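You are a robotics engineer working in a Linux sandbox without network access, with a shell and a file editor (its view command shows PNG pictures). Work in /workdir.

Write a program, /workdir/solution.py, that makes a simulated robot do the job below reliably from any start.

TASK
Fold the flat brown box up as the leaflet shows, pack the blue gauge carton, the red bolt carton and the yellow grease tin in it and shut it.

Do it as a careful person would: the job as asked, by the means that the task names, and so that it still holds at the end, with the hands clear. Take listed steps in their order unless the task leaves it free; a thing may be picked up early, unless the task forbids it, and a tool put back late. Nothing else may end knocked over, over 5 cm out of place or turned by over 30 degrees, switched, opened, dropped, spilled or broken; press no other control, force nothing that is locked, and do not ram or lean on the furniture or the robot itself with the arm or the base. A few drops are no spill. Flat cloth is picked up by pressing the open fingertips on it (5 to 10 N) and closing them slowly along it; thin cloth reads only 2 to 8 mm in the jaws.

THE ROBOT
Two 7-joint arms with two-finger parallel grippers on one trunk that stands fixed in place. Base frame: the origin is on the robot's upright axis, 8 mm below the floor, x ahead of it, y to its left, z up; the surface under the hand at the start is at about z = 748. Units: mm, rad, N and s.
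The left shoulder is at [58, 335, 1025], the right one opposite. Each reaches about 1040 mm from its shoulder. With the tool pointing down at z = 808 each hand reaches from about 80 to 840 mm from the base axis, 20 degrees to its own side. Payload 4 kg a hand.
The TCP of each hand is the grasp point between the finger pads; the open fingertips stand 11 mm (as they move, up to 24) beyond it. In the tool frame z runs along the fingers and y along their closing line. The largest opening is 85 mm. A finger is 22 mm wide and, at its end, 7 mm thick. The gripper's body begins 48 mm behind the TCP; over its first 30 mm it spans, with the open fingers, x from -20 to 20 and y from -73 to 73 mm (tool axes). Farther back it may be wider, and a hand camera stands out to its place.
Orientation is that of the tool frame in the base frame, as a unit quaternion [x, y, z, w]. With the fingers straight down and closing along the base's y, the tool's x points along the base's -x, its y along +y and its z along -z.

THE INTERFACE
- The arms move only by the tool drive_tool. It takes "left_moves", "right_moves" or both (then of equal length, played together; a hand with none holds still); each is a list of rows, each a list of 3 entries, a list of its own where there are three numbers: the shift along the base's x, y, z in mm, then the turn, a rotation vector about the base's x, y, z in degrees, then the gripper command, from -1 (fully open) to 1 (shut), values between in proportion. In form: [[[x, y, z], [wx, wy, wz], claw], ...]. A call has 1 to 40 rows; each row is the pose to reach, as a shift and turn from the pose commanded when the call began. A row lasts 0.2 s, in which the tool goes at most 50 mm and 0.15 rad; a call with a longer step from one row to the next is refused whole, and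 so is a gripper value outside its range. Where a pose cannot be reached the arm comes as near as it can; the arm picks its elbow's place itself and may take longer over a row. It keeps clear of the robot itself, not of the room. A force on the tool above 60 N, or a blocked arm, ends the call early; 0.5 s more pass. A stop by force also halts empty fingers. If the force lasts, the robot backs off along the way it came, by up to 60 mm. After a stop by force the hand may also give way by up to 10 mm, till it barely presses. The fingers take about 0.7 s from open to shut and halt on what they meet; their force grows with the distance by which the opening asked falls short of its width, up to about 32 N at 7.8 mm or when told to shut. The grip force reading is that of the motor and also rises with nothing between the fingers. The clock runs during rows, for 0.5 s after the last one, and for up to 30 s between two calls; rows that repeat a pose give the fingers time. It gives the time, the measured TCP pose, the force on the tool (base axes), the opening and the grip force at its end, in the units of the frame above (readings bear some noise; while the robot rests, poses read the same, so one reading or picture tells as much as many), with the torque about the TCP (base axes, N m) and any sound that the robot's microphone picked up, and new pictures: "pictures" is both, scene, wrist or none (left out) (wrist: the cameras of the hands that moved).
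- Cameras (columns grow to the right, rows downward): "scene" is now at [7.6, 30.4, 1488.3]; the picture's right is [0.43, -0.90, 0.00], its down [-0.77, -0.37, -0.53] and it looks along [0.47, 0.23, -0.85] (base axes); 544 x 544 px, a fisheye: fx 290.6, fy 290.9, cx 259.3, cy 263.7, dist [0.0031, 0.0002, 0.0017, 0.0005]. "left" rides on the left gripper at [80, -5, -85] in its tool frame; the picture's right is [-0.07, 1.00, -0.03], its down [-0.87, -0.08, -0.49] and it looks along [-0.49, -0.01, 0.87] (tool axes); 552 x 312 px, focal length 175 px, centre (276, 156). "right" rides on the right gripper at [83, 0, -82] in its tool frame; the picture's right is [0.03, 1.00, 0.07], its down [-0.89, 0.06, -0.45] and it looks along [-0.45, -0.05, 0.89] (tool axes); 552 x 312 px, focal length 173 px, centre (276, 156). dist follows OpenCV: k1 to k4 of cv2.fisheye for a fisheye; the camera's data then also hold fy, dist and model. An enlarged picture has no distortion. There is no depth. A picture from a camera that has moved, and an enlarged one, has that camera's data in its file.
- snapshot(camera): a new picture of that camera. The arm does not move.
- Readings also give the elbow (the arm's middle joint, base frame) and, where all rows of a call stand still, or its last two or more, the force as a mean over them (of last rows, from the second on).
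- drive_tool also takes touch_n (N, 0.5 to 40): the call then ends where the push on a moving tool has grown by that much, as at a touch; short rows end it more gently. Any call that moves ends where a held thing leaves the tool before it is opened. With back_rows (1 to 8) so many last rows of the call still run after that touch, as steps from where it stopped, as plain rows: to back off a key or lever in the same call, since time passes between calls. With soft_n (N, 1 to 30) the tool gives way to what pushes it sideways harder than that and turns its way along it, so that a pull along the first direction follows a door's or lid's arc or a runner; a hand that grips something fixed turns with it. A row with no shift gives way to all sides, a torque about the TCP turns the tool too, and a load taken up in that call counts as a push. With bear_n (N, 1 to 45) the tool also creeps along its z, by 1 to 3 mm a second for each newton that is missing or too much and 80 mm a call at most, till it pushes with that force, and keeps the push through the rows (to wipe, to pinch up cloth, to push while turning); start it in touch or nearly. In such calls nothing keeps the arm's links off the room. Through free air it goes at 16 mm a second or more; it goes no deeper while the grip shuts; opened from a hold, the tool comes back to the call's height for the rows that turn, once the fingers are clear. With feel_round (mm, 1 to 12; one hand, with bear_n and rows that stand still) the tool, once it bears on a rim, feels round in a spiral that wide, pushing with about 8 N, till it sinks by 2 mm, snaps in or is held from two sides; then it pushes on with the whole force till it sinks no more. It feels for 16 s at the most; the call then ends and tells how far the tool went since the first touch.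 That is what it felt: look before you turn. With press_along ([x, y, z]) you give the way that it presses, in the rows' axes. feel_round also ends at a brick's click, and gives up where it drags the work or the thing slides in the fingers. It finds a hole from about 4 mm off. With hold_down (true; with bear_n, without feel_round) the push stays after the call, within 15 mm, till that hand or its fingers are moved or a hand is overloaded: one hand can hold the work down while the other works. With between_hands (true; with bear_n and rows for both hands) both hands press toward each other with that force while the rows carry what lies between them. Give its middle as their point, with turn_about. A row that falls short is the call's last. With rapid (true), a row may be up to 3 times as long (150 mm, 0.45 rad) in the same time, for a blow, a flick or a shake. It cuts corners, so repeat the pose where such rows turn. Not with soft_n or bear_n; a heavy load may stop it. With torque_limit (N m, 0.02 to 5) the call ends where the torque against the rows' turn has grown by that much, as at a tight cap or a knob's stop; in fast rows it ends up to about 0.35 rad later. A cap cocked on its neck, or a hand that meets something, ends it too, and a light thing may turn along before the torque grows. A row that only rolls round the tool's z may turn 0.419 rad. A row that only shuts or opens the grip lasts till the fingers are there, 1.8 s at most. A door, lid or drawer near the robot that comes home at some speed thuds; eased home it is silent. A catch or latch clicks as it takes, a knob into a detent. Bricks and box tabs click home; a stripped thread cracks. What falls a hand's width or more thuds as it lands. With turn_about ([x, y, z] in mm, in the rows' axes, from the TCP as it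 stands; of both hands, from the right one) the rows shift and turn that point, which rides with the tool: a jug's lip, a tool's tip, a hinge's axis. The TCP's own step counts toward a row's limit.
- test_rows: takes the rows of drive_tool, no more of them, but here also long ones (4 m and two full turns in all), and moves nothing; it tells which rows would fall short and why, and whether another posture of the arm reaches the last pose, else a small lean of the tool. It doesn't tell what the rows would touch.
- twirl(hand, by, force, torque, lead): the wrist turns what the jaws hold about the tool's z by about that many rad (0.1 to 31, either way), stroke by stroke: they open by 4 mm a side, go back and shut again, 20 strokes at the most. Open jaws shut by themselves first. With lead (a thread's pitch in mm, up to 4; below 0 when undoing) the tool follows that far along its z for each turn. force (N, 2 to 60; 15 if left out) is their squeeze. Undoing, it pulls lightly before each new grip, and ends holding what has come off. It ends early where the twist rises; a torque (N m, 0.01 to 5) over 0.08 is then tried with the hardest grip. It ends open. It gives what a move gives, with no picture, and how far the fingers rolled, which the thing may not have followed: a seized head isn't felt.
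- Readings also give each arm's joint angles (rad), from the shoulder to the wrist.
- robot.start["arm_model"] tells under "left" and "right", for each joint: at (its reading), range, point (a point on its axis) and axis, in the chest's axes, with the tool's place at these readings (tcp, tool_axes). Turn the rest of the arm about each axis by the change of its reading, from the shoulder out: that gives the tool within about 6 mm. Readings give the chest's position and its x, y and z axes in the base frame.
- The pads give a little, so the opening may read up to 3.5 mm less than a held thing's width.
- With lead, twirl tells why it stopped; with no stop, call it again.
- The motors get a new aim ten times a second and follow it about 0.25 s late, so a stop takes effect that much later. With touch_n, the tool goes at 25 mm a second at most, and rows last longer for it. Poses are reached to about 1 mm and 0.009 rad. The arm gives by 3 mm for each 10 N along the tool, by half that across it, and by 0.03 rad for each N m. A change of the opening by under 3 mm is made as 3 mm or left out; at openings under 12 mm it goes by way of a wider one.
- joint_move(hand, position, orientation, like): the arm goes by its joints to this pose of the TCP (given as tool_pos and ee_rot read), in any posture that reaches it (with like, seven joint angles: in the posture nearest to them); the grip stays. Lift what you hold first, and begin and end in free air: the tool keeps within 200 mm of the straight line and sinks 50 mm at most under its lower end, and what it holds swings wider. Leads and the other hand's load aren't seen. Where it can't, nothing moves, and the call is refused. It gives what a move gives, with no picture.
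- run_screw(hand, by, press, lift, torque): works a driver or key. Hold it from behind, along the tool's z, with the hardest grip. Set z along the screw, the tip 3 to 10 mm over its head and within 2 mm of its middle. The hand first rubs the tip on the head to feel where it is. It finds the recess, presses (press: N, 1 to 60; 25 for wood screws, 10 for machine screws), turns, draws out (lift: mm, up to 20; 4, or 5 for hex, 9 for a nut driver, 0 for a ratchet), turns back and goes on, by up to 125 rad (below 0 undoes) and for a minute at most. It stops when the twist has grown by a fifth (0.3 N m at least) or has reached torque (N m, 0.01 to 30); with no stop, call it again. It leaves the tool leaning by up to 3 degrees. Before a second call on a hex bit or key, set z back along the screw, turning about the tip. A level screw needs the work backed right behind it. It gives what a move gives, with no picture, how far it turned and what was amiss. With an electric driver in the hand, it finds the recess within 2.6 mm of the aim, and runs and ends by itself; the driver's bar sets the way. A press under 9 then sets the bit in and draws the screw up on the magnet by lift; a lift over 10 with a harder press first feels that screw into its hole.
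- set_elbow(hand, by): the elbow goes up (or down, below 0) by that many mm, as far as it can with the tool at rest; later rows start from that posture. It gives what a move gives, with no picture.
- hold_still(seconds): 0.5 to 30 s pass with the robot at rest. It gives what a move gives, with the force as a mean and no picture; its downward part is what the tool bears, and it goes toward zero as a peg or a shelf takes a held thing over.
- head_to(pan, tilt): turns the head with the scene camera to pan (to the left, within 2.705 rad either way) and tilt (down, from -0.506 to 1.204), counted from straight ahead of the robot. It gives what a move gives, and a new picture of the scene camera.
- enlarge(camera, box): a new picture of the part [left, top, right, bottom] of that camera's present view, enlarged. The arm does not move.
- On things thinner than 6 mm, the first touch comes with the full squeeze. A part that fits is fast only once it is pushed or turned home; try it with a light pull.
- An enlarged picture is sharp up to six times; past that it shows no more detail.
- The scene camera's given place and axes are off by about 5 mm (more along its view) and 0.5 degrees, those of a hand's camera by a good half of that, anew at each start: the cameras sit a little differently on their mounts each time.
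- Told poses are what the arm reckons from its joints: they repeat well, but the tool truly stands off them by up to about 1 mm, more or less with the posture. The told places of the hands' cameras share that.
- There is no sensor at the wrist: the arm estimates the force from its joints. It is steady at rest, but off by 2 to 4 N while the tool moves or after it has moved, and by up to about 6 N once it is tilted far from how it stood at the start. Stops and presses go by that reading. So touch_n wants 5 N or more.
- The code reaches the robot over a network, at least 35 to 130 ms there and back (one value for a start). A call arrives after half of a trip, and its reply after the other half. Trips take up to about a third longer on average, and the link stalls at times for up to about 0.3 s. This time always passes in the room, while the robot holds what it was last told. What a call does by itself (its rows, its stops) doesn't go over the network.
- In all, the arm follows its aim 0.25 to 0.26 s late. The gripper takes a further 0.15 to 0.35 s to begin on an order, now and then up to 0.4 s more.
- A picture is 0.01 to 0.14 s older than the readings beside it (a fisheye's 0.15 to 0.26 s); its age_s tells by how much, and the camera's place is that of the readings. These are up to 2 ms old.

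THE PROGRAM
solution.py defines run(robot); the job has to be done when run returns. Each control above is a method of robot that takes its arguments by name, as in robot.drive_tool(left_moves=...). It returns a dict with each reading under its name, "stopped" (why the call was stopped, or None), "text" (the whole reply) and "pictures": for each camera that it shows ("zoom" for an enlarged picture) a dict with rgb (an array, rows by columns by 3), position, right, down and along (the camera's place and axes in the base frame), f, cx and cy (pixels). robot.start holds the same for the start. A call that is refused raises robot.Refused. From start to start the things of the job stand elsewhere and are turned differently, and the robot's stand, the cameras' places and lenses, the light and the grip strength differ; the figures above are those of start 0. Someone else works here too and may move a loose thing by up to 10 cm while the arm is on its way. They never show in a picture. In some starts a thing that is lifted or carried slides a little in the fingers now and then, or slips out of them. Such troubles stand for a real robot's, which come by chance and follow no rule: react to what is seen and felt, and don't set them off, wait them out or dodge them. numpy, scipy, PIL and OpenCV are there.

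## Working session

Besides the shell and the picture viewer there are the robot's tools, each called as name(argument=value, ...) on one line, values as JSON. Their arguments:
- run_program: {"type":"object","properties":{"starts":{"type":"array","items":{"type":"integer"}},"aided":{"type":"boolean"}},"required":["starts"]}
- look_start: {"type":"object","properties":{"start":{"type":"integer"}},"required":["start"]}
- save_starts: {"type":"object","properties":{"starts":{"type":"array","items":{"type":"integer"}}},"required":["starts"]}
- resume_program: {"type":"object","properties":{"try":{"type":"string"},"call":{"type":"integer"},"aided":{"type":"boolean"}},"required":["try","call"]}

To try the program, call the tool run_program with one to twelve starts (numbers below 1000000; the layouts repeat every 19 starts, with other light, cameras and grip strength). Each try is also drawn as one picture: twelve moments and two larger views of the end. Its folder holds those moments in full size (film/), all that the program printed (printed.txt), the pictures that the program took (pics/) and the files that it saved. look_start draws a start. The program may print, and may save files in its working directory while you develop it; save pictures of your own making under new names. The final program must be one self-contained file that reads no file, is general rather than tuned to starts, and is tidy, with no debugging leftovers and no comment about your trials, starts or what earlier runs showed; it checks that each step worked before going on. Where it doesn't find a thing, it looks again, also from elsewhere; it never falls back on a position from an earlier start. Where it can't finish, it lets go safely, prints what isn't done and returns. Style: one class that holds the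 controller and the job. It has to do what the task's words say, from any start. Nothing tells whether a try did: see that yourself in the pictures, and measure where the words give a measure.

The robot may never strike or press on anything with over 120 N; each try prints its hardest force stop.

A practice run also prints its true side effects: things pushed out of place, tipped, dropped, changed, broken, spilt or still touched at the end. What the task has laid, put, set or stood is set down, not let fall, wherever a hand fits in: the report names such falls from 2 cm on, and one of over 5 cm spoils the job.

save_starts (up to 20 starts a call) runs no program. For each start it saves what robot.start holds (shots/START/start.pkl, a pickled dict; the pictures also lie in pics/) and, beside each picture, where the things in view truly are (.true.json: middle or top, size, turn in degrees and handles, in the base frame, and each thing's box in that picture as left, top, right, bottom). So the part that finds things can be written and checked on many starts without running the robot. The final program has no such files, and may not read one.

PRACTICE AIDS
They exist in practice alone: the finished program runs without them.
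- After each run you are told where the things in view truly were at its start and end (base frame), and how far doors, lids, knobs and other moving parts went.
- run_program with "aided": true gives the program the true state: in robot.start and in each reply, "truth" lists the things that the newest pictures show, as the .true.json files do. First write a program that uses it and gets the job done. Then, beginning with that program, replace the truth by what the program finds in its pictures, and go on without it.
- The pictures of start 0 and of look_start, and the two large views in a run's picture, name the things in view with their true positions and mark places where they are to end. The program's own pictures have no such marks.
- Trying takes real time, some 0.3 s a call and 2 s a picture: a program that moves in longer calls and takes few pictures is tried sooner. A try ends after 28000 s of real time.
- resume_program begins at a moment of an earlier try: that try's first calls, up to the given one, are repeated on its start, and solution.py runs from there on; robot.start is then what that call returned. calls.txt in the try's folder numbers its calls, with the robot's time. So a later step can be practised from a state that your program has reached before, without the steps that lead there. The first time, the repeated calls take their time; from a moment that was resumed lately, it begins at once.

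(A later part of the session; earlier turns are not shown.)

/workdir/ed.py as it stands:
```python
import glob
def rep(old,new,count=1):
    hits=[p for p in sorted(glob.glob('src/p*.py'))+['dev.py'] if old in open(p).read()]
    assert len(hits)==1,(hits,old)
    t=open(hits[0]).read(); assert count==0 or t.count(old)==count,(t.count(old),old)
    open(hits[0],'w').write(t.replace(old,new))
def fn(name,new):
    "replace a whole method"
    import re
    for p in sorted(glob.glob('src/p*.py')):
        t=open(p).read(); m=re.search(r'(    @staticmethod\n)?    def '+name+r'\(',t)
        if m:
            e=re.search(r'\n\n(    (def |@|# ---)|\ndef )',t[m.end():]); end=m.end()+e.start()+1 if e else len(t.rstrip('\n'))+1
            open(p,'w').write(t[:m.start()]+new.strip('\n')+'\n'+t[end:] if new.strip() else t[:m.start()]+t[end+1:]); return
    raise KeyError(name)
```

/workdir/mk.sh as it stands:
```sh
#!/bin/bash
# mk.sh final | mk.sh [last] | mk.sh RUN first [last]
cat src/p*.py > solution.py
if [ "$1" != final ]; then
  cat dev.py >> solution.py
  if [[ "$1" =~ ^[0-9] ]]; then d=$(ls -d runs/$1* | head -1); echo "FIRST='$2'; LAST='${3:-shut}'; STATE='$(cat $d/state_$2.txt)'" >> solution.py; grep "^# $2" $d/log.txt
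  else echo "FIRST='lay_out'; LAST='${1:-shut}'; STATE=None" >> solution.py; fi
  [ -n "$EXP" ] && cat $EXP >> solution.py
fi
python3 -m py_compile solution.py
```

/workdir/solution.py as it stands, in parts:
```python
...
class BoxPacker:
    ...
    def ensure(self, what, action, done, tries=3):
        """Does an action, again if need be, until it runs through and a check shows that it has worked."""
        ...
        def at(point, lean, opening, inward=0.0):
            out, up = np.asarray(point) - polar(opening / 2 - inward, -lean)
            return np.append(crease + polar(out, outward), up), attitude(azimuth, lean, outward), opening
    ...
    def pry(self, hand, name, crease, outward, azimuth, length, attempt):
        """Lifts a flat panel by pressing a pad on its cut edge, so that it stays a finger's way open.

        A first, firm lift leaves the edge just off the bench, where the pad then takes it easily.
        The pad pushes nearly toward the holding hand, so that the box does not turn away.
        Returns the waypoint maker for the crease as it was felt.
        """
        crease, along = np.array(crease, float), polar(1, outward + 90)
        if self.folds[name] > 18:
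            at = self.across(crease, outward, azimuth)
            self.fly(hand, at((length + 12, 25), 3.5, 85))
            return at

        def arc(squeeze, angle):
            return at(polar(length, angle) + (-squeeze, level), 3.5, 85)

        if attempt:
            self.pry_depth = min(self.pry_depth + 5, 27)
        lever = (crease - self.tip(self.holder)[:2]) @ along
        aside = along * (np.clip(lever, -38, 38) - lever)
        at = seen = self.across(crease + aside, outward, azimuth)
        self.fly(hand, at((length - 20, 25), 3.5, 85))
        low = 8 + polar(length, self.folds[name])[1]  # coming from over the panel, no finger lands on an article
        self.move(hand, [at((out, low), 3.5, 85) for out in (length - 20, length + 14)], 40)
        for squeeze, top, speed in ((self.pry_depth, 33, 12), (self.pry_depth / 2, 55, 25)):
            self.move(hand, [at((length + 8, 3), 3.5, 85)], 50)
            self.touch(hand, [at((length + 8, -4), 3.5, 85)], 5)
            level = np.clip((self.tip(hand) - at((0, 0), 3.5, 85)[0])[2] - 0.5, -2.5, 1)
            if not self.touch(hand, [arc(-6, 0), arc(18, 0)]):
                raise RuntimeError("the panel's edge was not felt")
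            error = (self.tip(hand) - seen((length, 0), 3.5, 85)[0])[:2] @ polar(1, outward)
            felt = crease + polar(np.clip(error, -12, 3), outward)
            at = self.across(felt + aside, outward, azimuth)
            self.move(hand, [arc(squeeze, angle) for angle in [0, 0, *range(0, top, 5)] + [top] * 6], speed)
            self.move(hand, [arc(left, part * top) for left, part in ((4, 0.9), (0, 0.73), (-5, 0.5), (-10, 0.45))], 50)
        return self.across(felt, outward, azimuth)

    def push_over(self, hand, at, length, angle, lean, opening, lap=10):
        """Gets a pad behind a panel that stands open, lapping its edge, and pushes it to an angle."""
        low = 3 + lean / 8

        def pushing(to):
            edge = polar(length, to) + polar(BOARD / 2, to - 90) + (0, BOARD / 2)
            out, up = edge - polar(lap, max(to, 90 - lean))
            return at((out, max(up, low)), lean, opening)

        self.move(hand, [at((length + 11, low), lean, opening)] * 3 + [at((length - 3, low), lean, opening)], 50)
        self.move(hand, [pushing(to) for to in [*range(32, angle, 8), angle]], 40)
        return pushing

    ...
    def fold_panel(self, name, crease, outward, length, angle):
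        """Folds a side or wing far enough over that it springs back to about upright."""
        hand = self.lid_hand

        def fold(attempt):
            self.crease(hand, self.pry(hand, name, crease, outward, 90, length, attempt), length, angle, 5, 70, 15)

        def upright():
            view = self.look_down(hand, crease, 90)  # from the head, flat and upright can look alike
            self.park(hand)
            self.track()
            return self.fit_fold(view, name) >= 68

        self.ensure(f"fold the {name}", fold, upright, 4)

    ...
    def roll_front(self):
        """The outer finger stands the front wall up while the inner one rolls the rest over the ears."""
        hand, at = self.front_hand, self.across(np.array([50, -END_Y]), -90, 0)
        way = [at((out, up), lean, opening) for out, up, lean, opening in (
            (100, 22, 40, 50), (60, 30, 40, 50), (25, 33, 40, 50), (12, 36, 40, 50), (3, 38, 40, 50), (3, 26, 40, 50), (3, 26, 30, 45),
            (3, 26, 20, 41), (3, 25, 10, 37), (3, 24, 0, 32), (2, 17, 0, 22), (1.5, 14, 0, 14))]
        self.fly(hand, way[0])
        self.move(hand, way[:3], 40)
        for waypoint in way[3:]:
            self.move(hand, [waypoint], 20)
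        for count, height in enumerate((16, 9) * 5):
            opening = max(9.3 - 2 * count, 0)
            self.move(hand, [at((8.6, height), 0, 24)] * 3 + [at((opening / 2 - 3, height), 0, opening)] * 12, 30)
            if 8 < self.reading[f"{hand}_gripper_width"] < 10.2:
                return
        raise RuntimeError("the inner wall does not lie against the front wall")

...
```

run_program(starts=[115,118], aided=true)

```text
start 115: the program ran to its end; ended at 254 s after 87 calls; force stops 0; side effects: kit box is still touched; picture: runs/083_start115/film.png
truly, at the start (base frame, mm): flat brown box middle [441.0, 189.0, 748.0], turned -19.0 degrees; blue gauge carton middle [592.0, -16.0, 757.0], turned -127.0 degrees; flat brown box inside top [442.0, 191.0, 750.0], turned -19.0 degrees; red bolt carton middle [546.0, -117.0, 756.0], turned 85.0 degrees; yellow grease tin middle [660.0, 103.0, 757.0], turned -50.0 degrees; red tray middle [534.0, -251.0, 762.0], turned -81.0 degrees; steel knurled nut middle [552.0, -385.0, 885.0], turned -18.0 degrees; lantern handle middle [593.0, -398.0, 894.0], turned -18.0 degrees; flat brown box lid middle [500.0, 364.0, 748.0], turned to 0.0 degrees (shut 90.0, open 0.0); flat brown box back wall middle [472.0, 279.0, 748.0], turned to -0.0 degrees (shut 90.0, open 0.0); lantern hood middle [593.0, -398.0, 848.0], turned -18.0 degrees; flat brown box right lid wing middle [591.0, 337.0, 748.0], turned to 0.0 degrees (shut 90.0, open 0.0); flat brown box right back ear middle [571.0, 245.0, 748.0], turned to 0.0 degrees (shut 90.0, open 0.0); steel knurled nut middle [634.0, -411.0, 885.0], turned -18.0 degrees; flat brown box left lid wing middle [412.0, 398.0, 748.0], turned to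 0.0 degrees (shut 90.0, open 0.0); flat brown box lid flap middle [528.0, 445.0, 748.0], turned to 0.0 degrees (shut 90.0, open 0.0)
truly, at the end (base frame, mm): flat brown box middle [410.0, 70.0, 748.0], turned -2.0 degrees; blue gauge carton middle [592.0, -16.0, 757.0], turned -127.0 degrees; flat brown box inside top [410.0, 72.0, 750.0], turned -2.0 degrees; red bolt carton middle [546.0, -117.0, 756.0], turned 85.0 degrees; yellow grease tin middle [660.0, 103.0, 757.0], turned -50.0 degrees; flat brown box front wall middle [407.0, -25.0, 748.0], turned to 0.1 degrees (shut 90.0, open 0.0); flat brown box wall top middle [406.0, -52.0, 748.0], turned to -0.0 degrees (shut 90.0, open 0.0); flat brown box left side middle [326.0, 73.0, 772.0], turned to 82.8 degrees (shut 90.0, open 0.0); flat brown box right side middle [495.0, 67.0, 772.0], turned to 82.1 degrees (shut 90.0, open 0.0); flat brown box left front ear middle [322.0, -24.0, 772.0], turned to -0.6 degrees (shut 90.0, open 0.0); flat brown box right front ear middle [492.0, -31.0, 772.0], turned to -0.8 degrees (shut 90.0, open 0.0); flat brown box inner wall middle [404.0, -78.0, 748.0], turned to -0.0 degrees (shut 90.0, open 0.0); flat brown box back wall middle [414.0, 165.0, 748.0], turned to 0.0 degrees (shut 90.0, open 0.0); flat brown box left back ear middle [329.0, 168.0, 772.0], turned to -0.6 degrees (shut 90.0, open 0.0); flat brown box right back ear middle [499.0, 161.0, 771.0], turned to -0.8 degrees (shut 90.0, open 0.0); flat brown box lid middle [418.0, 255.0, 748.0], turned to -0.0 degrees (shut 90.0, open 0.0)
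truly, parts that move: flat brown box lid turns from 90 (shut) to 0 (open) degrees: 0 at the start, 0 to 0.1 on the way, -0 at the end; flat brown box back wall turns from 90 (shut) to 0 (open) degrees: -0 at the start, -0.1 to -0 on the way, 0 at the end; flat brown box right lid wing turns from 90 (shut) to 0 (open) degrees: 0 at the start, 0 to 0.2 on the way, 0.2 at the end; flat brown box right back ear turns from 90 (shut) to 0 (open) degrees: 0 at the start, -7.4 to 0.1 on the way, -0.8 at the end; flat brown box left lid wing turns from 90 (shut) to 0 (open) degrees: 0 at the start, 0 to 0 on the way, 0 at the end; flat brown box lid flap turns from 90 (shut) to 0 (open) degrees: 0 at the start, 0 to 0 on the way, -0 at the end; flat brown box left back ear turns from 90 (shut) to 0 (open) degrees: 0 at the start, -9.7 to 0 on the way, -0.6 at the end; flat brown box left side turns from 90 (shut) to 0 (open) degrees: -0 at the start, -0 to 139.1 on the way, 82.8 at the end

start 118: the program ran to its end; ended at 282 s after 95 calls; force stops 0; side effects: kit box is still touched; picture: runs/083_start118/film.png
truly, at the start (base frame, mm): flat brown box middle [583.0, -22.0, 732.0], turned -9.0 degrees; blue gauge carton middle [533.0, -306.0, 741.0], turned 47.0 degrees; flat brown box inside top [584.0, -21.0, 733.0], turned -9.0 degrees; red bolt carton middle [808.0, 43.0, 739.0], turned 78.0 degrees; yellow grease tin middle [779.0, -119.0, 741.0], turned -121.0 degrees; red tray middle [520.0, -437.0, 746.0], turned -82.0 degrees; flat brown box inner wall middle [561.0, -169.0, 732.0], turned to 0.0 degrees (shut 90.0, open 0.0); flat brown box wall top middle [565.0, -143.0, 732.0], turned to 0.0 degrees (shut 90.0, open 0.0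); flat brown box left back ear middle [494.0, 87.0, 732.0], turned to 0.0 degrees (shut 90.0, open 0.0); steel knurled nut middle [469.0, -678.0, 868.0], turned -133.0 degrees; flat brown box left lid wing middle [518.0, 178.0, 732.0], turned to 0.0 degrees (shut 90.0, open 0.0); flat brown box front wall middle [569.0, -116.0, 732.0], turned to -0.0 degrees (shut 90.0, open 0.0); flat brown box left front ear middle [465.0, -103.0, 732.0], turned to -0.0 degrees (shut 90.0, open 0.0); flat brown box left side middle [479.0, -6.0, 732.0], turned to -0.0 degrees (shut 90.0, open 0.0); flat brown box right front ear middle [673.0, -134.0, 732.0], turned to -0.0 degrees (shut 90.0, open 0.0); flat brown box back wall middle [598.0, 72.0, 732.0], turned to -0.0 degrees (shut 90.0, open 0.0)
truly, at the end (base frame, mm): flat brown box middle [508.0, -69.0, 732.0], turned -6.0 degrees; blue gauge carton middle [533.0, -306.0, 741.0], turned 47.0 degrees; flat brown box inside top [508.0, -68.0, 733.0], turned -6.0 degrees; red bolt carton middle [808.0, 43.0, 739.0], turned 78.0 degrees; yellow grease tin middle [779.0, -119.0, 741.0], turned -121.0 degrees; flat brown box front wall middle [497.0, -164.0, 732.0], turned to 0.1 degrees (shut 90.0, open 0.0); flat brown box wall top middle [494.0, -191.0, 732.0], turned to -0.0 degrees (shut 90.0, open 0.0); flat brown box right side middle [593.0, -79.0, 755.0], turned to 80.3 degrees (shut 90.0, open 0.0); flat brown box left side middle [424.0, -60.0, 755.0], turned to 82.5 degrees (shut 90.0, open 0.0); flat brown box right front ear middle [582.0, -176.0, 755.0], turned to -1.3 degrees (shut 90.0, open 0.0); flat brown box left front ear middle [413.0, -157.0, 755.0], turned to -0.5 degrees (shut 90.0, open 0.0); flat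 brown box inner wall middle [491.0, -217.0, 732.0], turned to -0.0 degrees (shut 90.0, open 0.0); flat brown box back wall middle [518.0, 25.0, 732.0], turned to 0.0 degrees (shut 90.0, open 0.0); flat brown box right back ear middle [604.0, 15.0, 755.0], turned to -1.3 degrees (shut 90.0, open 0.0); flat brown box left back ear middle [434.0, 34.0, 755.0], turned to -0.5 degrees (shut 90.0, open 0.0); flat brown box lid middle [528.0, 115.0, 732.0], turned to -0.0 degrees (shut 90.0, open 0.0)
truly, parts that move: flat brown box inner wall turns from 90 (shut) to 0 (open) degrees: 0 at the start, 0 to 0 on the way, -0 at the end; flat brown box wall top turns from 90 (shut) to 0 (open) degrees: 0 at the start, 0 to 0 on the way, -0 at the end; flat brown box left back ear turns from 90 (shut) to 0 (open) degrees: 0 at the start, -8.5 to 0 on the way, -0.5 at the end; flat brown box left lid wing turns from 90 (shut) to 0 (open) degrees: 0 at the start, 0 to 0 on the way, 0 at the end; flat brown box front wall turns from 90 (shut) to 0 (open) degrees: -0 at the start, -0 to 0.1 on the way, 0.1 at the end; flat brown box left front ear turns from 90 (shut) to 0 (open) degrees: -0 at the start, -8.6 to -0 on the way, -0.5 at the end; flat brown box left side turns from 90 (shut) to 0 (open) degrees: -0 at the start, -0 to 138.6 on the way, 82.5 at the end; flat brown box right front ear turns from 90 (shut) to 0 (open) degrees: -0 at the start, -1.8 to 0.1 on the way, -1.3 at the end
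```

```bash
cd /workdir && cp final_v3.py solution.py; for s in 115 118; do echo == $s; sed -n '/^# raise_sides/,/fold near side/p' runs/083_start$s/log.txt | grep -E "Rs=|far side|push_over" | cut -c1-110 | head -24; done
```

```text
== 115
  64 pry l [72.9,14.6,27.3] F [12,3,2] [-7,-6,35] w 85.6  Rs=32 box=[409,69,748],-2,0  
  65 pry l [93.6,12.7,11.5] F [1,-1,-2] [-7,-5,34] w 85.1  Rs=13  
  69 pry l [52.6,12.5,40.7] F [3,1,-2] [-7,-5,34] w 85.1  Rs=67 box=[409,70,748],-2,0  
  70 pry l [84.2,12.5,21.9] F [0,1,1] [-7,-4,34] w 85.1  Rs=33  
  71 push_over l [83.8,30.4,6.1] F [3,1,0] [-7,-5,34] w 69.9    
  72 push_over l [13.9,30.0,29.3] F [8,-2,5] [-7,-4,34] w 70.4  Rs=137 RFe=-5 RBe=-5  
  74 crease l [66.3,30.2,82.3] F [2,0,0] [-7,-3,34] w 69.9  Rs=82 RFe=-1 RBe=-1  
* 78 fold far side 80 82.2
  80 push_over l [-90.0,30.1,6.4] F [1,-1,2] [-6,-3,34] w 69.9    
  81 push_over l [-17.0,30.2,29.7] F [-1,0,8] [-6,-3,34] w 70.8  Ls=138 LFe=-7 LBe=-7 box=[410,70,748],-2,0  
== 118
  62 pry l [71.6,17.2,27.5] F [11,1,3] [-4,-1,35] w 85.6  Rs=33 box=[505,-70,732],-6,0  
  63 pry l [93.3,12.4,11.9] F [0,-2,1] [-3,-1,35] w 85.1  Rs=13  
  67 pry l [60.3,13.1,39.5] F [0,-2,1] [-3,-1,35] w 85.1  Rs=14 box=[506,-70,732],-6,0  
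  69 push_over l [91.1,29.0,6.1] F [1,-2,1] [-3,-1,35] w 70.7    
  70 push_over l [17.6,29.4,25.9] F [1,-3,3] [-3,-1,35] w 70.7    
* 76 fold far side 29 13.9
! fold the far side: not yet done
  79 push_over l [90.6,29.3,7.0] F [2,-4,2] [-2,0,34] w 70.4  Rs=13 box=[507,-69,732],-6,0  
  80 push_over l [18.4,30.1,31.0] F [2,-2,7] [-1,1,34] w 70.7  Rs=135 RFe=-1 RBe=-1 box=[506,-69,732],-6,0  
  82 crease l [72.9,30.5,83.3] F [1,-2,3] [-1,1,34] w 70.4  Rs=80 box=[507,-69,732],-6,0  
* 86 fold far side 81 80.4
  88 push_over l [-90.5,30.1,7.6] F [2,-2,0] [0,1,34] w 70.1    
  89 push_over l [-17.7,30.0,30.2] F [-4,1,8] [0,1,33] w 70.4  Ls=138 LFe=-6 LBe=-6  
```

```bash
cd /workdir && python3 - <<'E'
from ed import *
rep("        if self.folds[name] > 18:\n","        if self.folds[name] > min(18 + 8 * attempt, 36):  # small angles are hard to judge from above\n")
rep("(self.pry_depth / 2, 55, 25)","(self.pry_depth / 2 + 1, 55, 25)")
rep("np.clip(error, -12, 3)","np.clip(error, -12, 0.5)")
rep("[at((length - 3, low), lean, opening)], 50)","[at((length - 8, low), lean, opening)], 50)")
rep('self.ensure(f"fold the {name}", fold, upright, 4)','self.ensure(f"fold the {name}", fold, upright, 6)')
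rep('''            (100, 22, 40, 50), (60, 30, 40, 50), (25, 33, 40, 50), (12, 36, 40, 50), (3, 38, 40, 50), (3, 26, 40, 50), (3, 26, 30, 45),
            (3, 26, 20, 41),''','''            (100, 22, 40, 50), (60, 30, 40, 50), (25, 33, 40, 50), (12, 36, 40, 50), (3, 38, 40, 50), (3, 26, 40, 50),
            (3, 26, 30, 45), (3, 26, 20, 41),''')
E
./mk.sh final && cp solution.py final_v4.py; diff final_v3.py final_v4.py | grep -c '^>'
```

```text
7
```

run_program(starts=[134,137,138,139,140,141,142,144,146,151])

```text
start 134: the program ran to its end; ended at 989 s after 381 calls; force stops 0; side effects: none; picture: runs/084_start134/film.png
truly, at the start (base frame, mm): flat brown box middle [441.0, 189.0, 748.0], turned -19.0 degrees; blue gauge carton middle [592.0, -16.0, 757.0], turned -127.0 degrees; flat brown box inside top [442.0, 191.0, 750.0], turned -19.0 degrees; red bolt carton middle [546.0, -117.0, 756.0], turned 85.0 degrees; yellow grease tin middle [660.0, 103.0, 757.0], turned -50.0 degrees; flat brown box back wall middle [472.0, 279.0, 748.0], turned to -0.0 degrees (shut 90.0, open 0.0); flat brown box left back ear middle [372.0, 312.0, 748.0], turned to 0.0 degrees (shut 90.0, open 0.0); flat brown box lid middle [500.0, 364.0, 748.0], turned to 0.0 degrees (shut 90.0, open 0.0); flat brown box left lid wing middle [412.0, 398.0, 748.0], turned to 0.0 degrees (shut 90.0, open 0.0); flat brown box right back ear middle [571.0, 245.0, 748.0], turned to 0.0 degrees (shut 90.0, open 0.0); flat brown box left side middle [341.0, 223.0, 748.0], turned to -0.0 degrees (shut 90.0, open 0.0); flat brown box right lid wing middle [591.0, 337.0, 748.0], turned to 0.0 degrees (shut 90.0, open 0.0); flat brown box lid flap middle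 [528.0, 445.0, 748.0], turned to 0.0 degrees (shut 90.0, open 0.0); flat brown box right side middle [541.0, 155.0, 748.0], turned to -0.0 degrees (shut 90.0, open 0.0); flat brown box inner wall middle [393.0, 48.0, 748.0], turned to 0.0 degrees (shut 90.0, open 0.0); flat brown box right front ear middle [509.0, 63.0, 748.0], turned to -0.0 degrees (shut 90.0, open 0.0)
truly, at the end (base frame, mm): flat brown box middle [435.0, 75.0, 748.0], turned -4.0 degrees; flat brown box inside top [435.0, 77.0, 750.0], turned -4.0 degrees; yellow grease tin middle [465.0, 50.0, 760.0], turned -128.0 degrees; steel knurled nut middle [552.0, -385.0, 885.0], turned -18.0 degrees; lantern handle middle [593.0, -398.0, 894.0], turned -18.0 degrees; lantern hood middle [593.0, -398.0, 848.0], turned -18.0 degrees; orange lantern middle [586.0, -420.0, 820.0], turned -18.0 degrees; red tray middle [534.0, -251.0, 762.0], turned -81.0 degrees; flat brown box back wall middle [439.0, 148.0, 772.0], turned to 87.4 degrees (shut 90.0, open 0.0); yellow towel middle [311.0, 595.0, 771.0], its own corners [[333.0, 608.0, 750.0], [371.0, 667.0, 764.0], [355.0, 664.0, 805.0], [296.0, 441.0, 755.0]], 23% lying open; corroded battery middle [563.0, -583.0, 800.0], turned -131.0 degrees; flat brown box lid middle [435.0, 82.0, 794.0], turned to 93.5 degrees (shut 90.0, open 0.0); flat brown box left lid wing middle [359.0, 84.0, 777.0], turned to 93.8 degrees (shut 90.0, open 0.0); flat brown box left side middle [353.0, 80.0, 772.0], turned to 89.3 degrees (shut 90.0, open 0.0); flat brown box right lid wing middle [511.0, 75.0, 777.0], turned to 93.1 degrees (shut 90.0, open 0.0); flat brown box right side middle [516.0, 70.0, 772.0], turned to 89.3 degrees (shut 90.0, open 0.0)
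truly, parts that move: flat brown box back wall turns from 90 (shut) to 0 (open) degrees: -0 at the start, -0.3 to 90.5 on the way, 87.4 at the end; flat brown box left back ear turns from 90 (shut) to 0 (open) degrees: 0 at the start, -7 to 142.1 on the way, 89.4 at the end; flat brown box lid turns from 90 (shut) to 0 (open) degrees: 0 at the start, -0.3 to 93.5 on the way, 93.5 at the end; flat brown box left lid wing turns from 90 (shut) to 0 (open) degrees: 0 at the start, 0 to 157.6 on the way, 93.8 at the end; flat brown box right back ear turns from 90 (shut) to 0 (open) degrees: 0 at the start, -6.7 to 140.2 on the way, 89.4 at the end; flat brown box left side turns from 90 (shut) to 0 (open) degrees: -0 at the start, -0 to 137.9 on the way, 89.3 at the end; flat brown box right lid wing turns from 90 (shut) to 0 (open) degrees: 0 at the start, 0 to 156.4 on the way, 93.1 at the end; flat brown box lid flap turns from 90 (shut) to 0 (open) degrees: 0 at the start, -3.4 to 99.2 on the way, 86.2 at the end
The box is folded, packed and shut.

start 137: the program ran to its end; ended at 1077 s after 419 calls; force stops 0; side effects: none; picture: runs/084_start137/film.png
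truly, at the start (base frame, mm): flat brown box middle [583.0, -22.0, 732.0], turned -9.0 degrees; blue gauge carton middle [533.0, -306.0, 741.0], turned 47.0 degrees; flat brown box inside top [584.0, -21.0, 733.0], turned -9.0 degrees; red bolt carton middle [808.0, 43.0, 739.0], turned 78.0 degrees; yellow grease tin middle [779.0, -119.0, 741.0], turned -121.0 degrees; red tray middle [520.0, -437.0, 746.0], turned -82.0 degrees; flat brown box left back ear middle [494.0, 87.0, 732.0], turned to 0.0 degrees (shut 90.0, open 0.0); flat brown box left lid wing middle [518.0, 178.0, 732.0], turned to 0.0 degrees (shut 90.0, open 0.0); flat brown box inner wall middle [561.0, -169.0, 732.0], turned to 0.0 degrees (shut 90.0, open 0.0); flat brown box left side middle [479.0, -6.0, 732.0], turned to -0.0 degrees (shut 90.0, open 0.0); flat brown box wall top middle [565.0, -143.0, 732.0], turned to 0.0 degrees (shut 90.0, open 0.0); flat brown box back wall middle [598.0, 72.0, 732.0], turned to -0.0 degrees (shut 90.0, open 0.0); flat brown box lid middle [611.0, 161.0, 732.0], turned to 0.0 degrees (shut 90.0, open 0.0); flat brown box front wall middle [569.0, -116.0, 732.0], turned to -0.0 degrees (shut 90.0, open 0.0); steel knurled nut middle [469.0, -678.0, 868.0], turned -133.0 degrees; flat brown box left front ear middle [465.0, -103.0, 732.0], turned to -0.0 degrees (shut 90.0, open 0.0)
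truly, at the end (base frame, mm): flat brown box middle [483.0, -87.0, 732.0], turned -17.0 degrees; flat brown box inside top [483.0, -85.0, 733.0], turned -17.0 degrees; red bolt carton middle [522.0, -71.0, 742.0], turned -17.0 degrees; yellow grease tin middle [507.0, -117.0, 744.0], turned 117.0 degrees; red tray middle [520.0, -437.0, 746.0], turned -82.0 degrees; yellow towel middle [584.0, 406.0, 755.0], its own corners [[609.0, 411.0, 733.0], [665.0, 455.0, 747.0], [648.0, 457.0, 789.0], [520.0, 265.0, 739.0]], 23% lying open; flat brown box wall top middle [462.0, -152.0, 779.0], turned to 82.1 degrees (shut 90.0, open 0.0); flat brown box front wall middle [461.0, -155.0, 756.0], turned to 89.4 degrees (shut 90.0, open 0.0); flat brown box inner wall middle [463.0, -148.0, 757.0], turned to 97.0 degrees (shut 90.0, open 0.0); flat brown box lid flap middle [465.0, -144.0, 759.0], turned to 86.8 degrees (shut 90.0, open 0.0); flat brown box left front ear middle [412.0, -136.0, 756.0], turned to 89.6 degrees (shut 90.0, open 0.0); steel knurled nut middle [469.0, -678.0, 868.0], turned -133.0 degrees; lantern handle middle [440.0, -709.0, 877.0], turned -133.0 degrees; flat brown box lid middle [485.0, -80.0, 779.0], turned to 92.8 degrees (shut 90.0, open 0.0); lantern hood middle [440.0, -709.0, 832.0], turned -133.0 degrees; flat brown box right lid wing middle [556.0, -105.0, 761.0], turned to 93.3 degrees (shut 90.0, open 0.0)
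truly, parts that move: flat brown box left back ear turns from 90 (shut) to 0 (open) degrees: 0 at the start, -5.8 to 149.4 on the way, 89.5 at the end; flat brown box left lid wing turns from 90 (shut) to 0 (open) degrees: 0 at the start, 0 to 156.4 on the way, 93 at the end; flat brown box inner wall turns from 90 (shut) to 0 (open) degrees: 0 at the start, 0 to 122 on the way, 97 at the end; flat brown box left side turns from 90 (shut) to 0 (open) degrees: -0 at the start, -0 to 137.3 on the way, 89.2 at the end; flat brown box wall top turns from 90 (shut) to 0 (open) degrees: 0 at the start, 0 to 82.2 on the way, 82.1 at the end; flat brown box back wall turns from 90 (shut) to 0 (open) degrees: -0 at the start, -1 to 90.5 on the way, 87.3 at the end; flat brown box lid turns from 90 (shut) to 0 (open) degrees: 0 at the start, -0.3 to 92.8 on the way, 92.8 at the end; flat brown box front wall turns from 90 (shut) to 0 (open) degrees: -0 at the start, -0 to 90.5 on the way, 89.4 at the end
The box is folded, packed and shut.

start 138: the program ran to its end; ended at 967 s after 382 calls; force stops 0; side effects: none; picture: runs/084_start138/film.png
truly, at the start (base frame, mm): flat brown box middle [443.0, 21.0, 737.0], turned -5.0 degrees; blue gauge carton middle [602.0, 150.0, 745.0], turned 166.0 degrees; flat brown box inside top [443.0, 22.0, 738.0], turned -5.0 degrees; red bolt carton middle [627.0, 244.0, 746.0], turned -40.0 degrees; yellow grease tin middle [667.0, -22.0, 746.0], turned 161.0 degrees; flat brown box right front ear middle [540.0, -85.0, 737.0], turned to -0.0 degrees (shut 90.0, open 0.0); flat brown box inner wall middle [431.0, -128.0, 737.0], turned to 0.0 degrees (shut 90.0, open 0.0); flat brown box wall top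 middle [433.0, -101.0, 737.0], turned to -0.0 degrees (shut 90.0, open 0.0); flat brown box front wall middle [435.0, -74.0, 737.0], turned to -0.0 degrees (shut 90.0, open 0.0); flat brown box right side middle [548.0, 12.0, 737.0], turned to -0.0 degrees (shut 90.0, open 0.0); flat brown box lid flap middle [466.0, 290.0, 737.0], turned to 0.0 degrees (shut 90.0, open 0.0); steel knurled nut middle [639.0, -424.0, 873.0], turned -68.0 degrees; flat brown box lid middle [459.0, 205.0, 737.0], turned to -0.0 degrees (shut 90.0, open 0.0); red tray middle [659.0, -299.0, 750.0], turned -84.0 degrees; flat brown box left lid wing middle [364.0, 216.0, 737.0], turned to 0.0 degrees (shut 90.0, open 0.0); flat brown box left front ear middle [330.0, -68.0, 737.0], turned to -0.0 degrees (shut 90.0, open 0.0)
truly, at the end (base frame, mm): flat brown box middle [454.0, -13.0, 737.0], turned 6.0 degrees; flat brown box inside top [454.0, -12.0, 738.0], turned 6.0 degrees; red bolt carton middle [484.0, 14.0, 749.0], turned 5.0 degrees; lantern handle middle [655.0, -464.0, 882.0], turned -68.0 degrees; yellow towel middle [347.0, 560.0, 760.0], its own corners [[368.0, 573.0, 738.0], [407.0, 633.0, 752.0], [390.0, 629.0, 794.0], [333.0, 406.0, 744.0]], 23% lying open; lantern hood middle [655.0, -464.0, 837.0], turned -68.0 degrees; orange lantern middle [633.0, -473.0, 809.0], turned -68.0 degrees; flat brown box wall top middle [461.0, -82.0, 784.0], turned to 83.2 degrees (shut 90.0, open 0.0); red tray middle [659.0, -299.0, 750.0], turned -84.0 degrees; flat brown box front wall middle [461.0, -85.0, 761.0], turned to 89.4 degrees (shut 90.0, open 0.0); flat brown box inner wall middle [461.0, -78.0, 762.0], turned to 95.9 degrees (shut 90.0, open 0.0); flat brown box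 lid flap middle [460.0, -73.0, 763.0], turned to 86.3 degrees (shut 90.0, open 0.0); flat brown box back wall middle [446.0, 59.0, 761.0], turned to 87.4 degrees (shut 90.0, open 0.0); flat brown box left back ear middle [392.0, 49.0, 761.0], turned to 89.5 degrees (shut 90.0, open 0.0); flat brown box right back ear middle [502.0, 61.0, 761.0], turned to 89.5 degrees (shut 90.0, open 0.0); flat brown box left side middle [372.0, -22.0, 761.0], turned to 89.3 degrees (shut 90.0, open 0.0)
truly, parts that move: flat brown box right front ear turns from 90 (shut) to 0 (open) degrees: -0 at the start, -8.8 to 140.2 on the way, 89.6 at the end; flat brown box inner wall turns from 90 (shut) to 0 (open) degrees: 0 at the start, 0 to 109.7 on the way, 95.9 at the end; flat brown box wall top turns from 90 (shut) to 0 (open) degrees: -0 at the start, -0 to 97.3 on the way, 83.2 at the end; flat brown box front wall turns from 90 (shut) to 0 (open) degrees: -0 at the start, -0 to 90 on the way, 89.4 at the end; flat brown box right side turns from 90 (shut) to 0 (open) degrees: -0 at the start, -0 to 138.7 on the way, 89.3 at the end; flat brown box lid flap turns from 90 (shut) to 0 (open) degrees: 0 at the start, -3.6 to 98.8 on the way, 86.3 at the end; flat brown box lid turns from 90 (shut) to 0 (open) degrees: -0 at the start, -0.3 to 93.4 on the way, 93.4 at the end; flat brown box left lid wing turns from 90 (shut) to 0 (open) degrees: 0 at the start, 0 to 156.9 on the way, 93.2 at the end
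The box is folded, packed and shut.

start 139: the program ran to its end; ended at 961 s after 377 calls; force stops 0; side effects: none; picture: runs/084_start139/film.png
truly, at the start (base frame, mm): flat brown box middle [506.0, 34.0, 749.0], turned -4.0 degrees; blue gauge carton middle [639.0, -211.0, 757.0], turned -26.0 degrees; flat brown box inside top [506.0, 36.0, 750.0], turned -4.0 degrees; red bolt carton middle [703.0, 180.0, 757.0], turned 89.0 degrees; yellow grease tin middle [685.0, -47.0, 758.0], turned 107.0 degrees; steel knurled nut middle [499.0, -515.0, 885.0], turned -103.0 degrees; flat brown box lid middle [518.0, 219.0, 749.0], turned to 0.0 degrees (shut 90.0, open 0.0); flat brown box left lid wing middle [424.0, 229.0, 749.0], turned to 0.0 degrees (shut 90.0, open 0.0); flat brown box inner wall middle [496.0, -114.0, 749.0], turned to 0.0 degrees (shut 90.0, open 0.0); flat brown box lid flap middle [524.0, 305.0, 749.0], turned to 0.0 degrees (shut 90.0, open 0.0); red tray middle [558.0, -392.0, 763.0], turned -124.0 degrees; flat brown box back wall middle [512.0, 130.0, 749.0], turned to -0.0 degrees (shut 90.0, open 0.0); flat brown box wall top middle [497.0, -87.0, 749.0], turned to 0.0 degrees (shut 90.0, open 0.0); flat brown box right lid wing middle [613.0, 216.0, 749.0], turned to 0.0 degrees (shut 90.0, open 0.0); flat brown box left back ear middle [407.0, 136.0, 749.0], turned to 0.0 degrees (shut 90.0, open 0.0); lantern handle middle [489.0, -557.0, 894.0], turned -103.0 degrees
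truly, at the end (base frame, mm): flat brown box middle [492.0, -42.0, 749.0], turned -3.0 degrees; flat brown box inside top [493.0, -40.0, 750.0], turned -3.0 degrees; red bolt carton middle [528.0, -16.0, 760.0], turned 177.0 degrees; steel knurled nut middle [499.0, -515.0, 885.0], turned -103.0 degrees; lantern handle middle [489.0, -557.0, 894.0], turned -103.0 degrees; lantern hood middle [489.0, -557.0, 849.0], turned -103.0 degrees; steel knurled nut middle [479.0, -599.0, 885.0], turned -103.0 degrees; yellow towel middle [537.0, 481.0, 771.0], its own corners [[562.0, 487.0, 750.0], [616.0, 534.0, 764.0], [599.0, 534.0, 807.0], [479.0, 337.0, 756.0]], 23% lying open; orange lantern middle [467.0, -552.0, 821.0], turned -103.0 degrees; red tray middle [558.0, -392.0, 763.0], turned -124.0 degrees; flat brown box wall top middle [489.0, -110.0, 796.0], turned to 82.8 degrees (shut 90.0, open 0.0); flat brown box front wall middle [488.0, -113.0, 772.0], turned to 89.4 degrees (shut 90.0, open 0.0); flat brown box inner wall middle [489.0, -106.0, 773.0], turned to 96.3 degrees (shut 90.0, open 0.0); flat brown box lid flap middle [489.0, -102.0, 775.0], turned to 86.2 degrees (shut 90.0, open 0.0); flat brown box left side middle [411.0, -37.0, 772.0], turned to 89.3 degrees (shut 90.0, open 0.0); flat brown box lid middle [493.0, -34.0, 795.0], turned to 93.4 degrees (shut 90.0, open 0.0)
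truly, parts that move: flat brown box lid turns from 90 (shut) to 0 (open) degrees: 0 at the start, -0.3 to 93.4 on the way, 93.4 at the end; flat brown box left lid wing turns from 90 (shut) to 0 (open) degrees: 0 at the start, 0 to 156.7 on the way, 93.2 at the end; flat brown box inner wall turns from 90 (shut) to 0 (open) degrees: 0 at the start, 0 to 109.3 on the way, 96.3 at the end; flat brown box lid flap turns from 90 (shut) to 0 (open) degrees: 0 at the start, -2.6 to 98.7 on the way, 86.2 at the end; flat brown box back wall turns from 90 (shut) to 0 (open) degrees: -0 at the start, -0.7 to 90.5 on the way, 87.4 at the end; flat brown box wall top turns from 90 (shut) to 0 (open) degrees: 0 at the start, 0 to 96.1 on the way, 82.8 at the end; flat brown box right lid wing turns from 90 (shut) to 0 (open) degrees: 0 at the start, 0 to 156.4 on the way, 93.1 at the end; flat brown box left back ear turns from 90 (shut) to 0 (open) degrees: 0 at the start, -8.6 to 141.9 on the way, 89.5 at the end
The box is folded, packed and shut.

start 140: the program ran to its end; ended at 1016 s after 407 calls; force stops 0; side effects: none; picture: runs/084_start140/film.png
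truly, at the start (base frame, mm): flat brown box middle [470.0, -140.0, 736.0], turned 18.0 degrees; blue gauge carton middle [660.0, 12.0, 744.0], turned 5.0 degrees; flat brown box inside top [469.0, -138.0, 737.0], turned 18.0 degrees; red bolt carton middle [670.0, -109.0, 743.0], turned 99.0 degrees; yellow grease tin middle [635.0, 140.0, 745.0], turned -152.0 degrees; flat brown box front wall middle [498.0, -231.0, 736.0], turned to -0.0 degrees (shut 90.0, open 0.0); flat brown box wall top middle [506.0, -257.0, 736.0], turned to -0.0 degrees (shut 90.0, open 0.0); flat brown box inner wall middle [514.0, -282.0, 736.0], turned to 0.0 degrees (shut 90.0, open 0.0); flat brown box lid flap middle [388.0, 118.0, 736.0], turned to 0.0 degrees (shut 90.0, open 0.0); flat brown box left front ear middle [399.0, -265.0, 736.0], turned to -0.0 degrees (shut 90.0, open 0.0); flat brown box right front ear middle [599.0, -201.0, 736.0], turned to -0.0 degrees (shut 90.0, open 0.0); flat brown box left side middle [369.0, -172.0, 736.0], turned to -0.0 degrees (shut 90.0, open 0.0); flat brown box right side middle [570.0, -108.0, 736.0], turned to -0.0 degrees (shut 90.0, open 0.0); flat brown box right lid wing middle [503.0, 68.0, 736.0], turned to 0.0 degrees (shut 90.0, open 0.0); flat brown box lid middle [414.0, 37.0, 736.0], turned to -0.0 degrees (shut 90.0, open 0.0); flat brown box back wall middle [441.0, -49.0, 736.0], turned to -0.0 degrees (shut 90.0, open 0.0)
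truly, at the end (base frame, mm): flat brown box middle [471.0, -87.0, 736.0], turned -1.0 degrees; blue gauge carton middle [437.0, -72.0, 747.0], turned -91.0 degrees; flat brown box inside top [471.0, -85.0, 737.0], turned -1.0 degrees; red bolt carton middle [502.0, -61.0, 746.0], turned -1.0 degrees; yellow grease tin middle [502.0, -112.0, 748.0], turned 148.0 degrees; yellow towel middle [353.0, 482.0, 759.0], its own corners [[375.0, 494.0, 737.0], [414.0, 553.0, 751.0], [397.0, 550.0, 793.0], [337.0, 327.0, 742.0]], 23% lying open; flat brown box wall top middle [470.0, -155.0, 783.0], turned to 80.2 degrees (shut 90.0, open 0.0); flat brown box front wall middle [470.0, -159.0, 759.0], turned to 89.5 degrees (shut 90.0, open 0.0); flat brown box inner wall middle [470.0, -152.0, 761.0], turned to 98.8 degrees (shut 90.0, open 0.0); flat brown box lid flap middle [470.0, -147.0, 765.0], turned to 87.3 degrees (shut 90.0, open 0.0); lantern hood middle [617.0, -577.0, 836.0], turned -16.0 degrees; red tray middle [644.0, -400.0, 749.0], turned -94.0 degrees; flat brown box lid middle [471.0, -80.0, 783.0], turned to 92.3 degrees (shut 90.0, open 0.0); flat brown box left lid wing middle [394.0, -82.0, 765.0], turned to 92.1 degrees (shut 90.0, open 0.0); flat brown box left side middle [389.0, -86.0, 759.0], turned to 89.1 degrees (shut 90.0, open 0.0); orange lantern middle [611.0, -599.0, 808.0], turned -16.0 degrees
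truly, parts that move: flat brown box front wall turns from 90 (shut) to 0 (open) degrees: -0 at the start, -0 to 90.5 on the way, 89.5 at the end; flat brown box wall top turns from 90 (shut) to 0 (open) degrees: -0 at the start, -0 to 80.4 on the way, 80.2 at the end; flat brown box inner wall turns from 90 (shut) to 0 (open) degrees: 0 at the start, 0 to 119.6 on the way, 98.8 at the end; flat brown box lid flap turns from 90 (shut) to 0 (open) degrees: 0 at the start, -2.9 to 102.5 on the way, 87.3 at the end; flat brown box left front ear turns from 90 (shut) to 0 (open) degrees: -0 at the start, -7 to 148.7 on the way, 89.6 at the end; flat brown box right front ear turns from 90 (shut) to 0 (open) degrees: -0 at the start, -5 to 137.9 on the way, 89.6 at the end; flat brown box left side turns from 90 (shut) to 0 (open) degrees: -0 at the start, -0 to 137.8 on the way, 89.1 at the end; flat brown box right side turns from 90 (shut) to 0 (open) degrees: -0 at the start, -0 to 136.9 on the way, 89.1 at the end
The box is folded, packed and shut.

start 141: the program ran to its end; ended at 1088 s after 422 calls; force stops 0; side effects: none; picture: runs/084_start141/film.png
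truly, at the start (base frame, mm): flat brown box middle [612.0, 6.0, 747.0], turned 21.0 degrees; blue gauge carton middle [840.0, -62.0, 756.0], turned -73.0 degrees; flat brown box inside top [611.0, 7.0, 749.0], turned 21.0 degrees; red bolt carton middle [765.0, 169.0, 755.0], turned 171.0 degrees; yellow grease tin middle [817.0, -165.0, 756.0], turned -171.0 degrees; steel knurled nut middle [548.0, -476.0, 884.0], turned -84.0 degrees; lantern handle middle [553.0, -519.0, 893.0], turned -84.0 degrees; flat brown box left front ear middle [549.0, -123.0, 747.0], turned to -0.0 degrees (shut 90.0, open 0.0); flat brown box left lid wing middle [456.0, 147.0, 747.0], turned to 0.0 degrees (shut 90.0, open 0.0); lantern hood middle [553.0, -519.0, 847.0], turned -84.0 degrees; flat brown box lid middle [545.0, 178.0, 747.0], turned to -0.0 degrees (shut 90.0, open 0.0); flat brown box left back ear middle [480.0, 56.0, 747.0], turned to 0.0 degrees (shut 90.0, open 0.0); flat brown box lid flap middle [515.0, 258.0, 747.0], turned to 0.0 degrees (shut 90.0, open 0.0); steel knurled nut middle [557.0, -562.0, 884.0], turned -84.0 degrees; red tray middle [685.0, -327.0, 760.0], turned -148.0 degrees; flat brown box inner wall middle [665.0, -133.0, 747.0], turned to 0.0 degrees (shut 90.0, open 0.0)
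truly, at the end (base frame, mm): flat brown box middle [623.0, 36.0, 747.0], turned 5.0 degrees; blue gauge carton middle [588.0, 50.0, 759.0], turned 94.0 degrees; red bolt carton middle [654.0, 64.0, 758.0], turned -176.0 degrees; yellow grease tin middle [654.0, 12.0, 759.0], turned 88.0 degrees; steel knurled nut middle [548.0, -476.0, 884.0], turned -84.0 degrees; lantern handle middle [553.0, -519.0, 893.0], turned -84.0 degrees; lantern hood middle [553.0, -519.0, 847.0], turned -84.0 degrees; orange lantern middle [530.0, -521.0, 819.0], turned -84.0 degrees; red tray middle [685.0, -327.0, 760.0], turned -148.0 degrees; corroded battery middle [580.0, -663.0, 799.0], turned -132.0 degrees; flat brown box back wall middle [618.0, 109.0, 771.0], turned to 87.4 degrees (shut 90.0, open 0.0); flat brown box left lid wing middle [547.0, 35.0, 776.0], turned to 92.7 degrees (shut 90.0, open 0.0); flat brown box left side middle [542.0, 30.0, 771.0], turned to 89.3 degrees (shut 90.0, open 0.0); flat brown box lid middle [623.0, 44.0, 793.0], turned to 93.5 degrees (shut 90.0, open 0.0); yellow towel middle [738.0, 549.0, 770.0], its own corners [[763.0, 553.0, 749.0], [821.0, 594.0, 763.0], [805.0, 597.0, 804.0], [668.0, 411.0, 754.0]], 23% lying open
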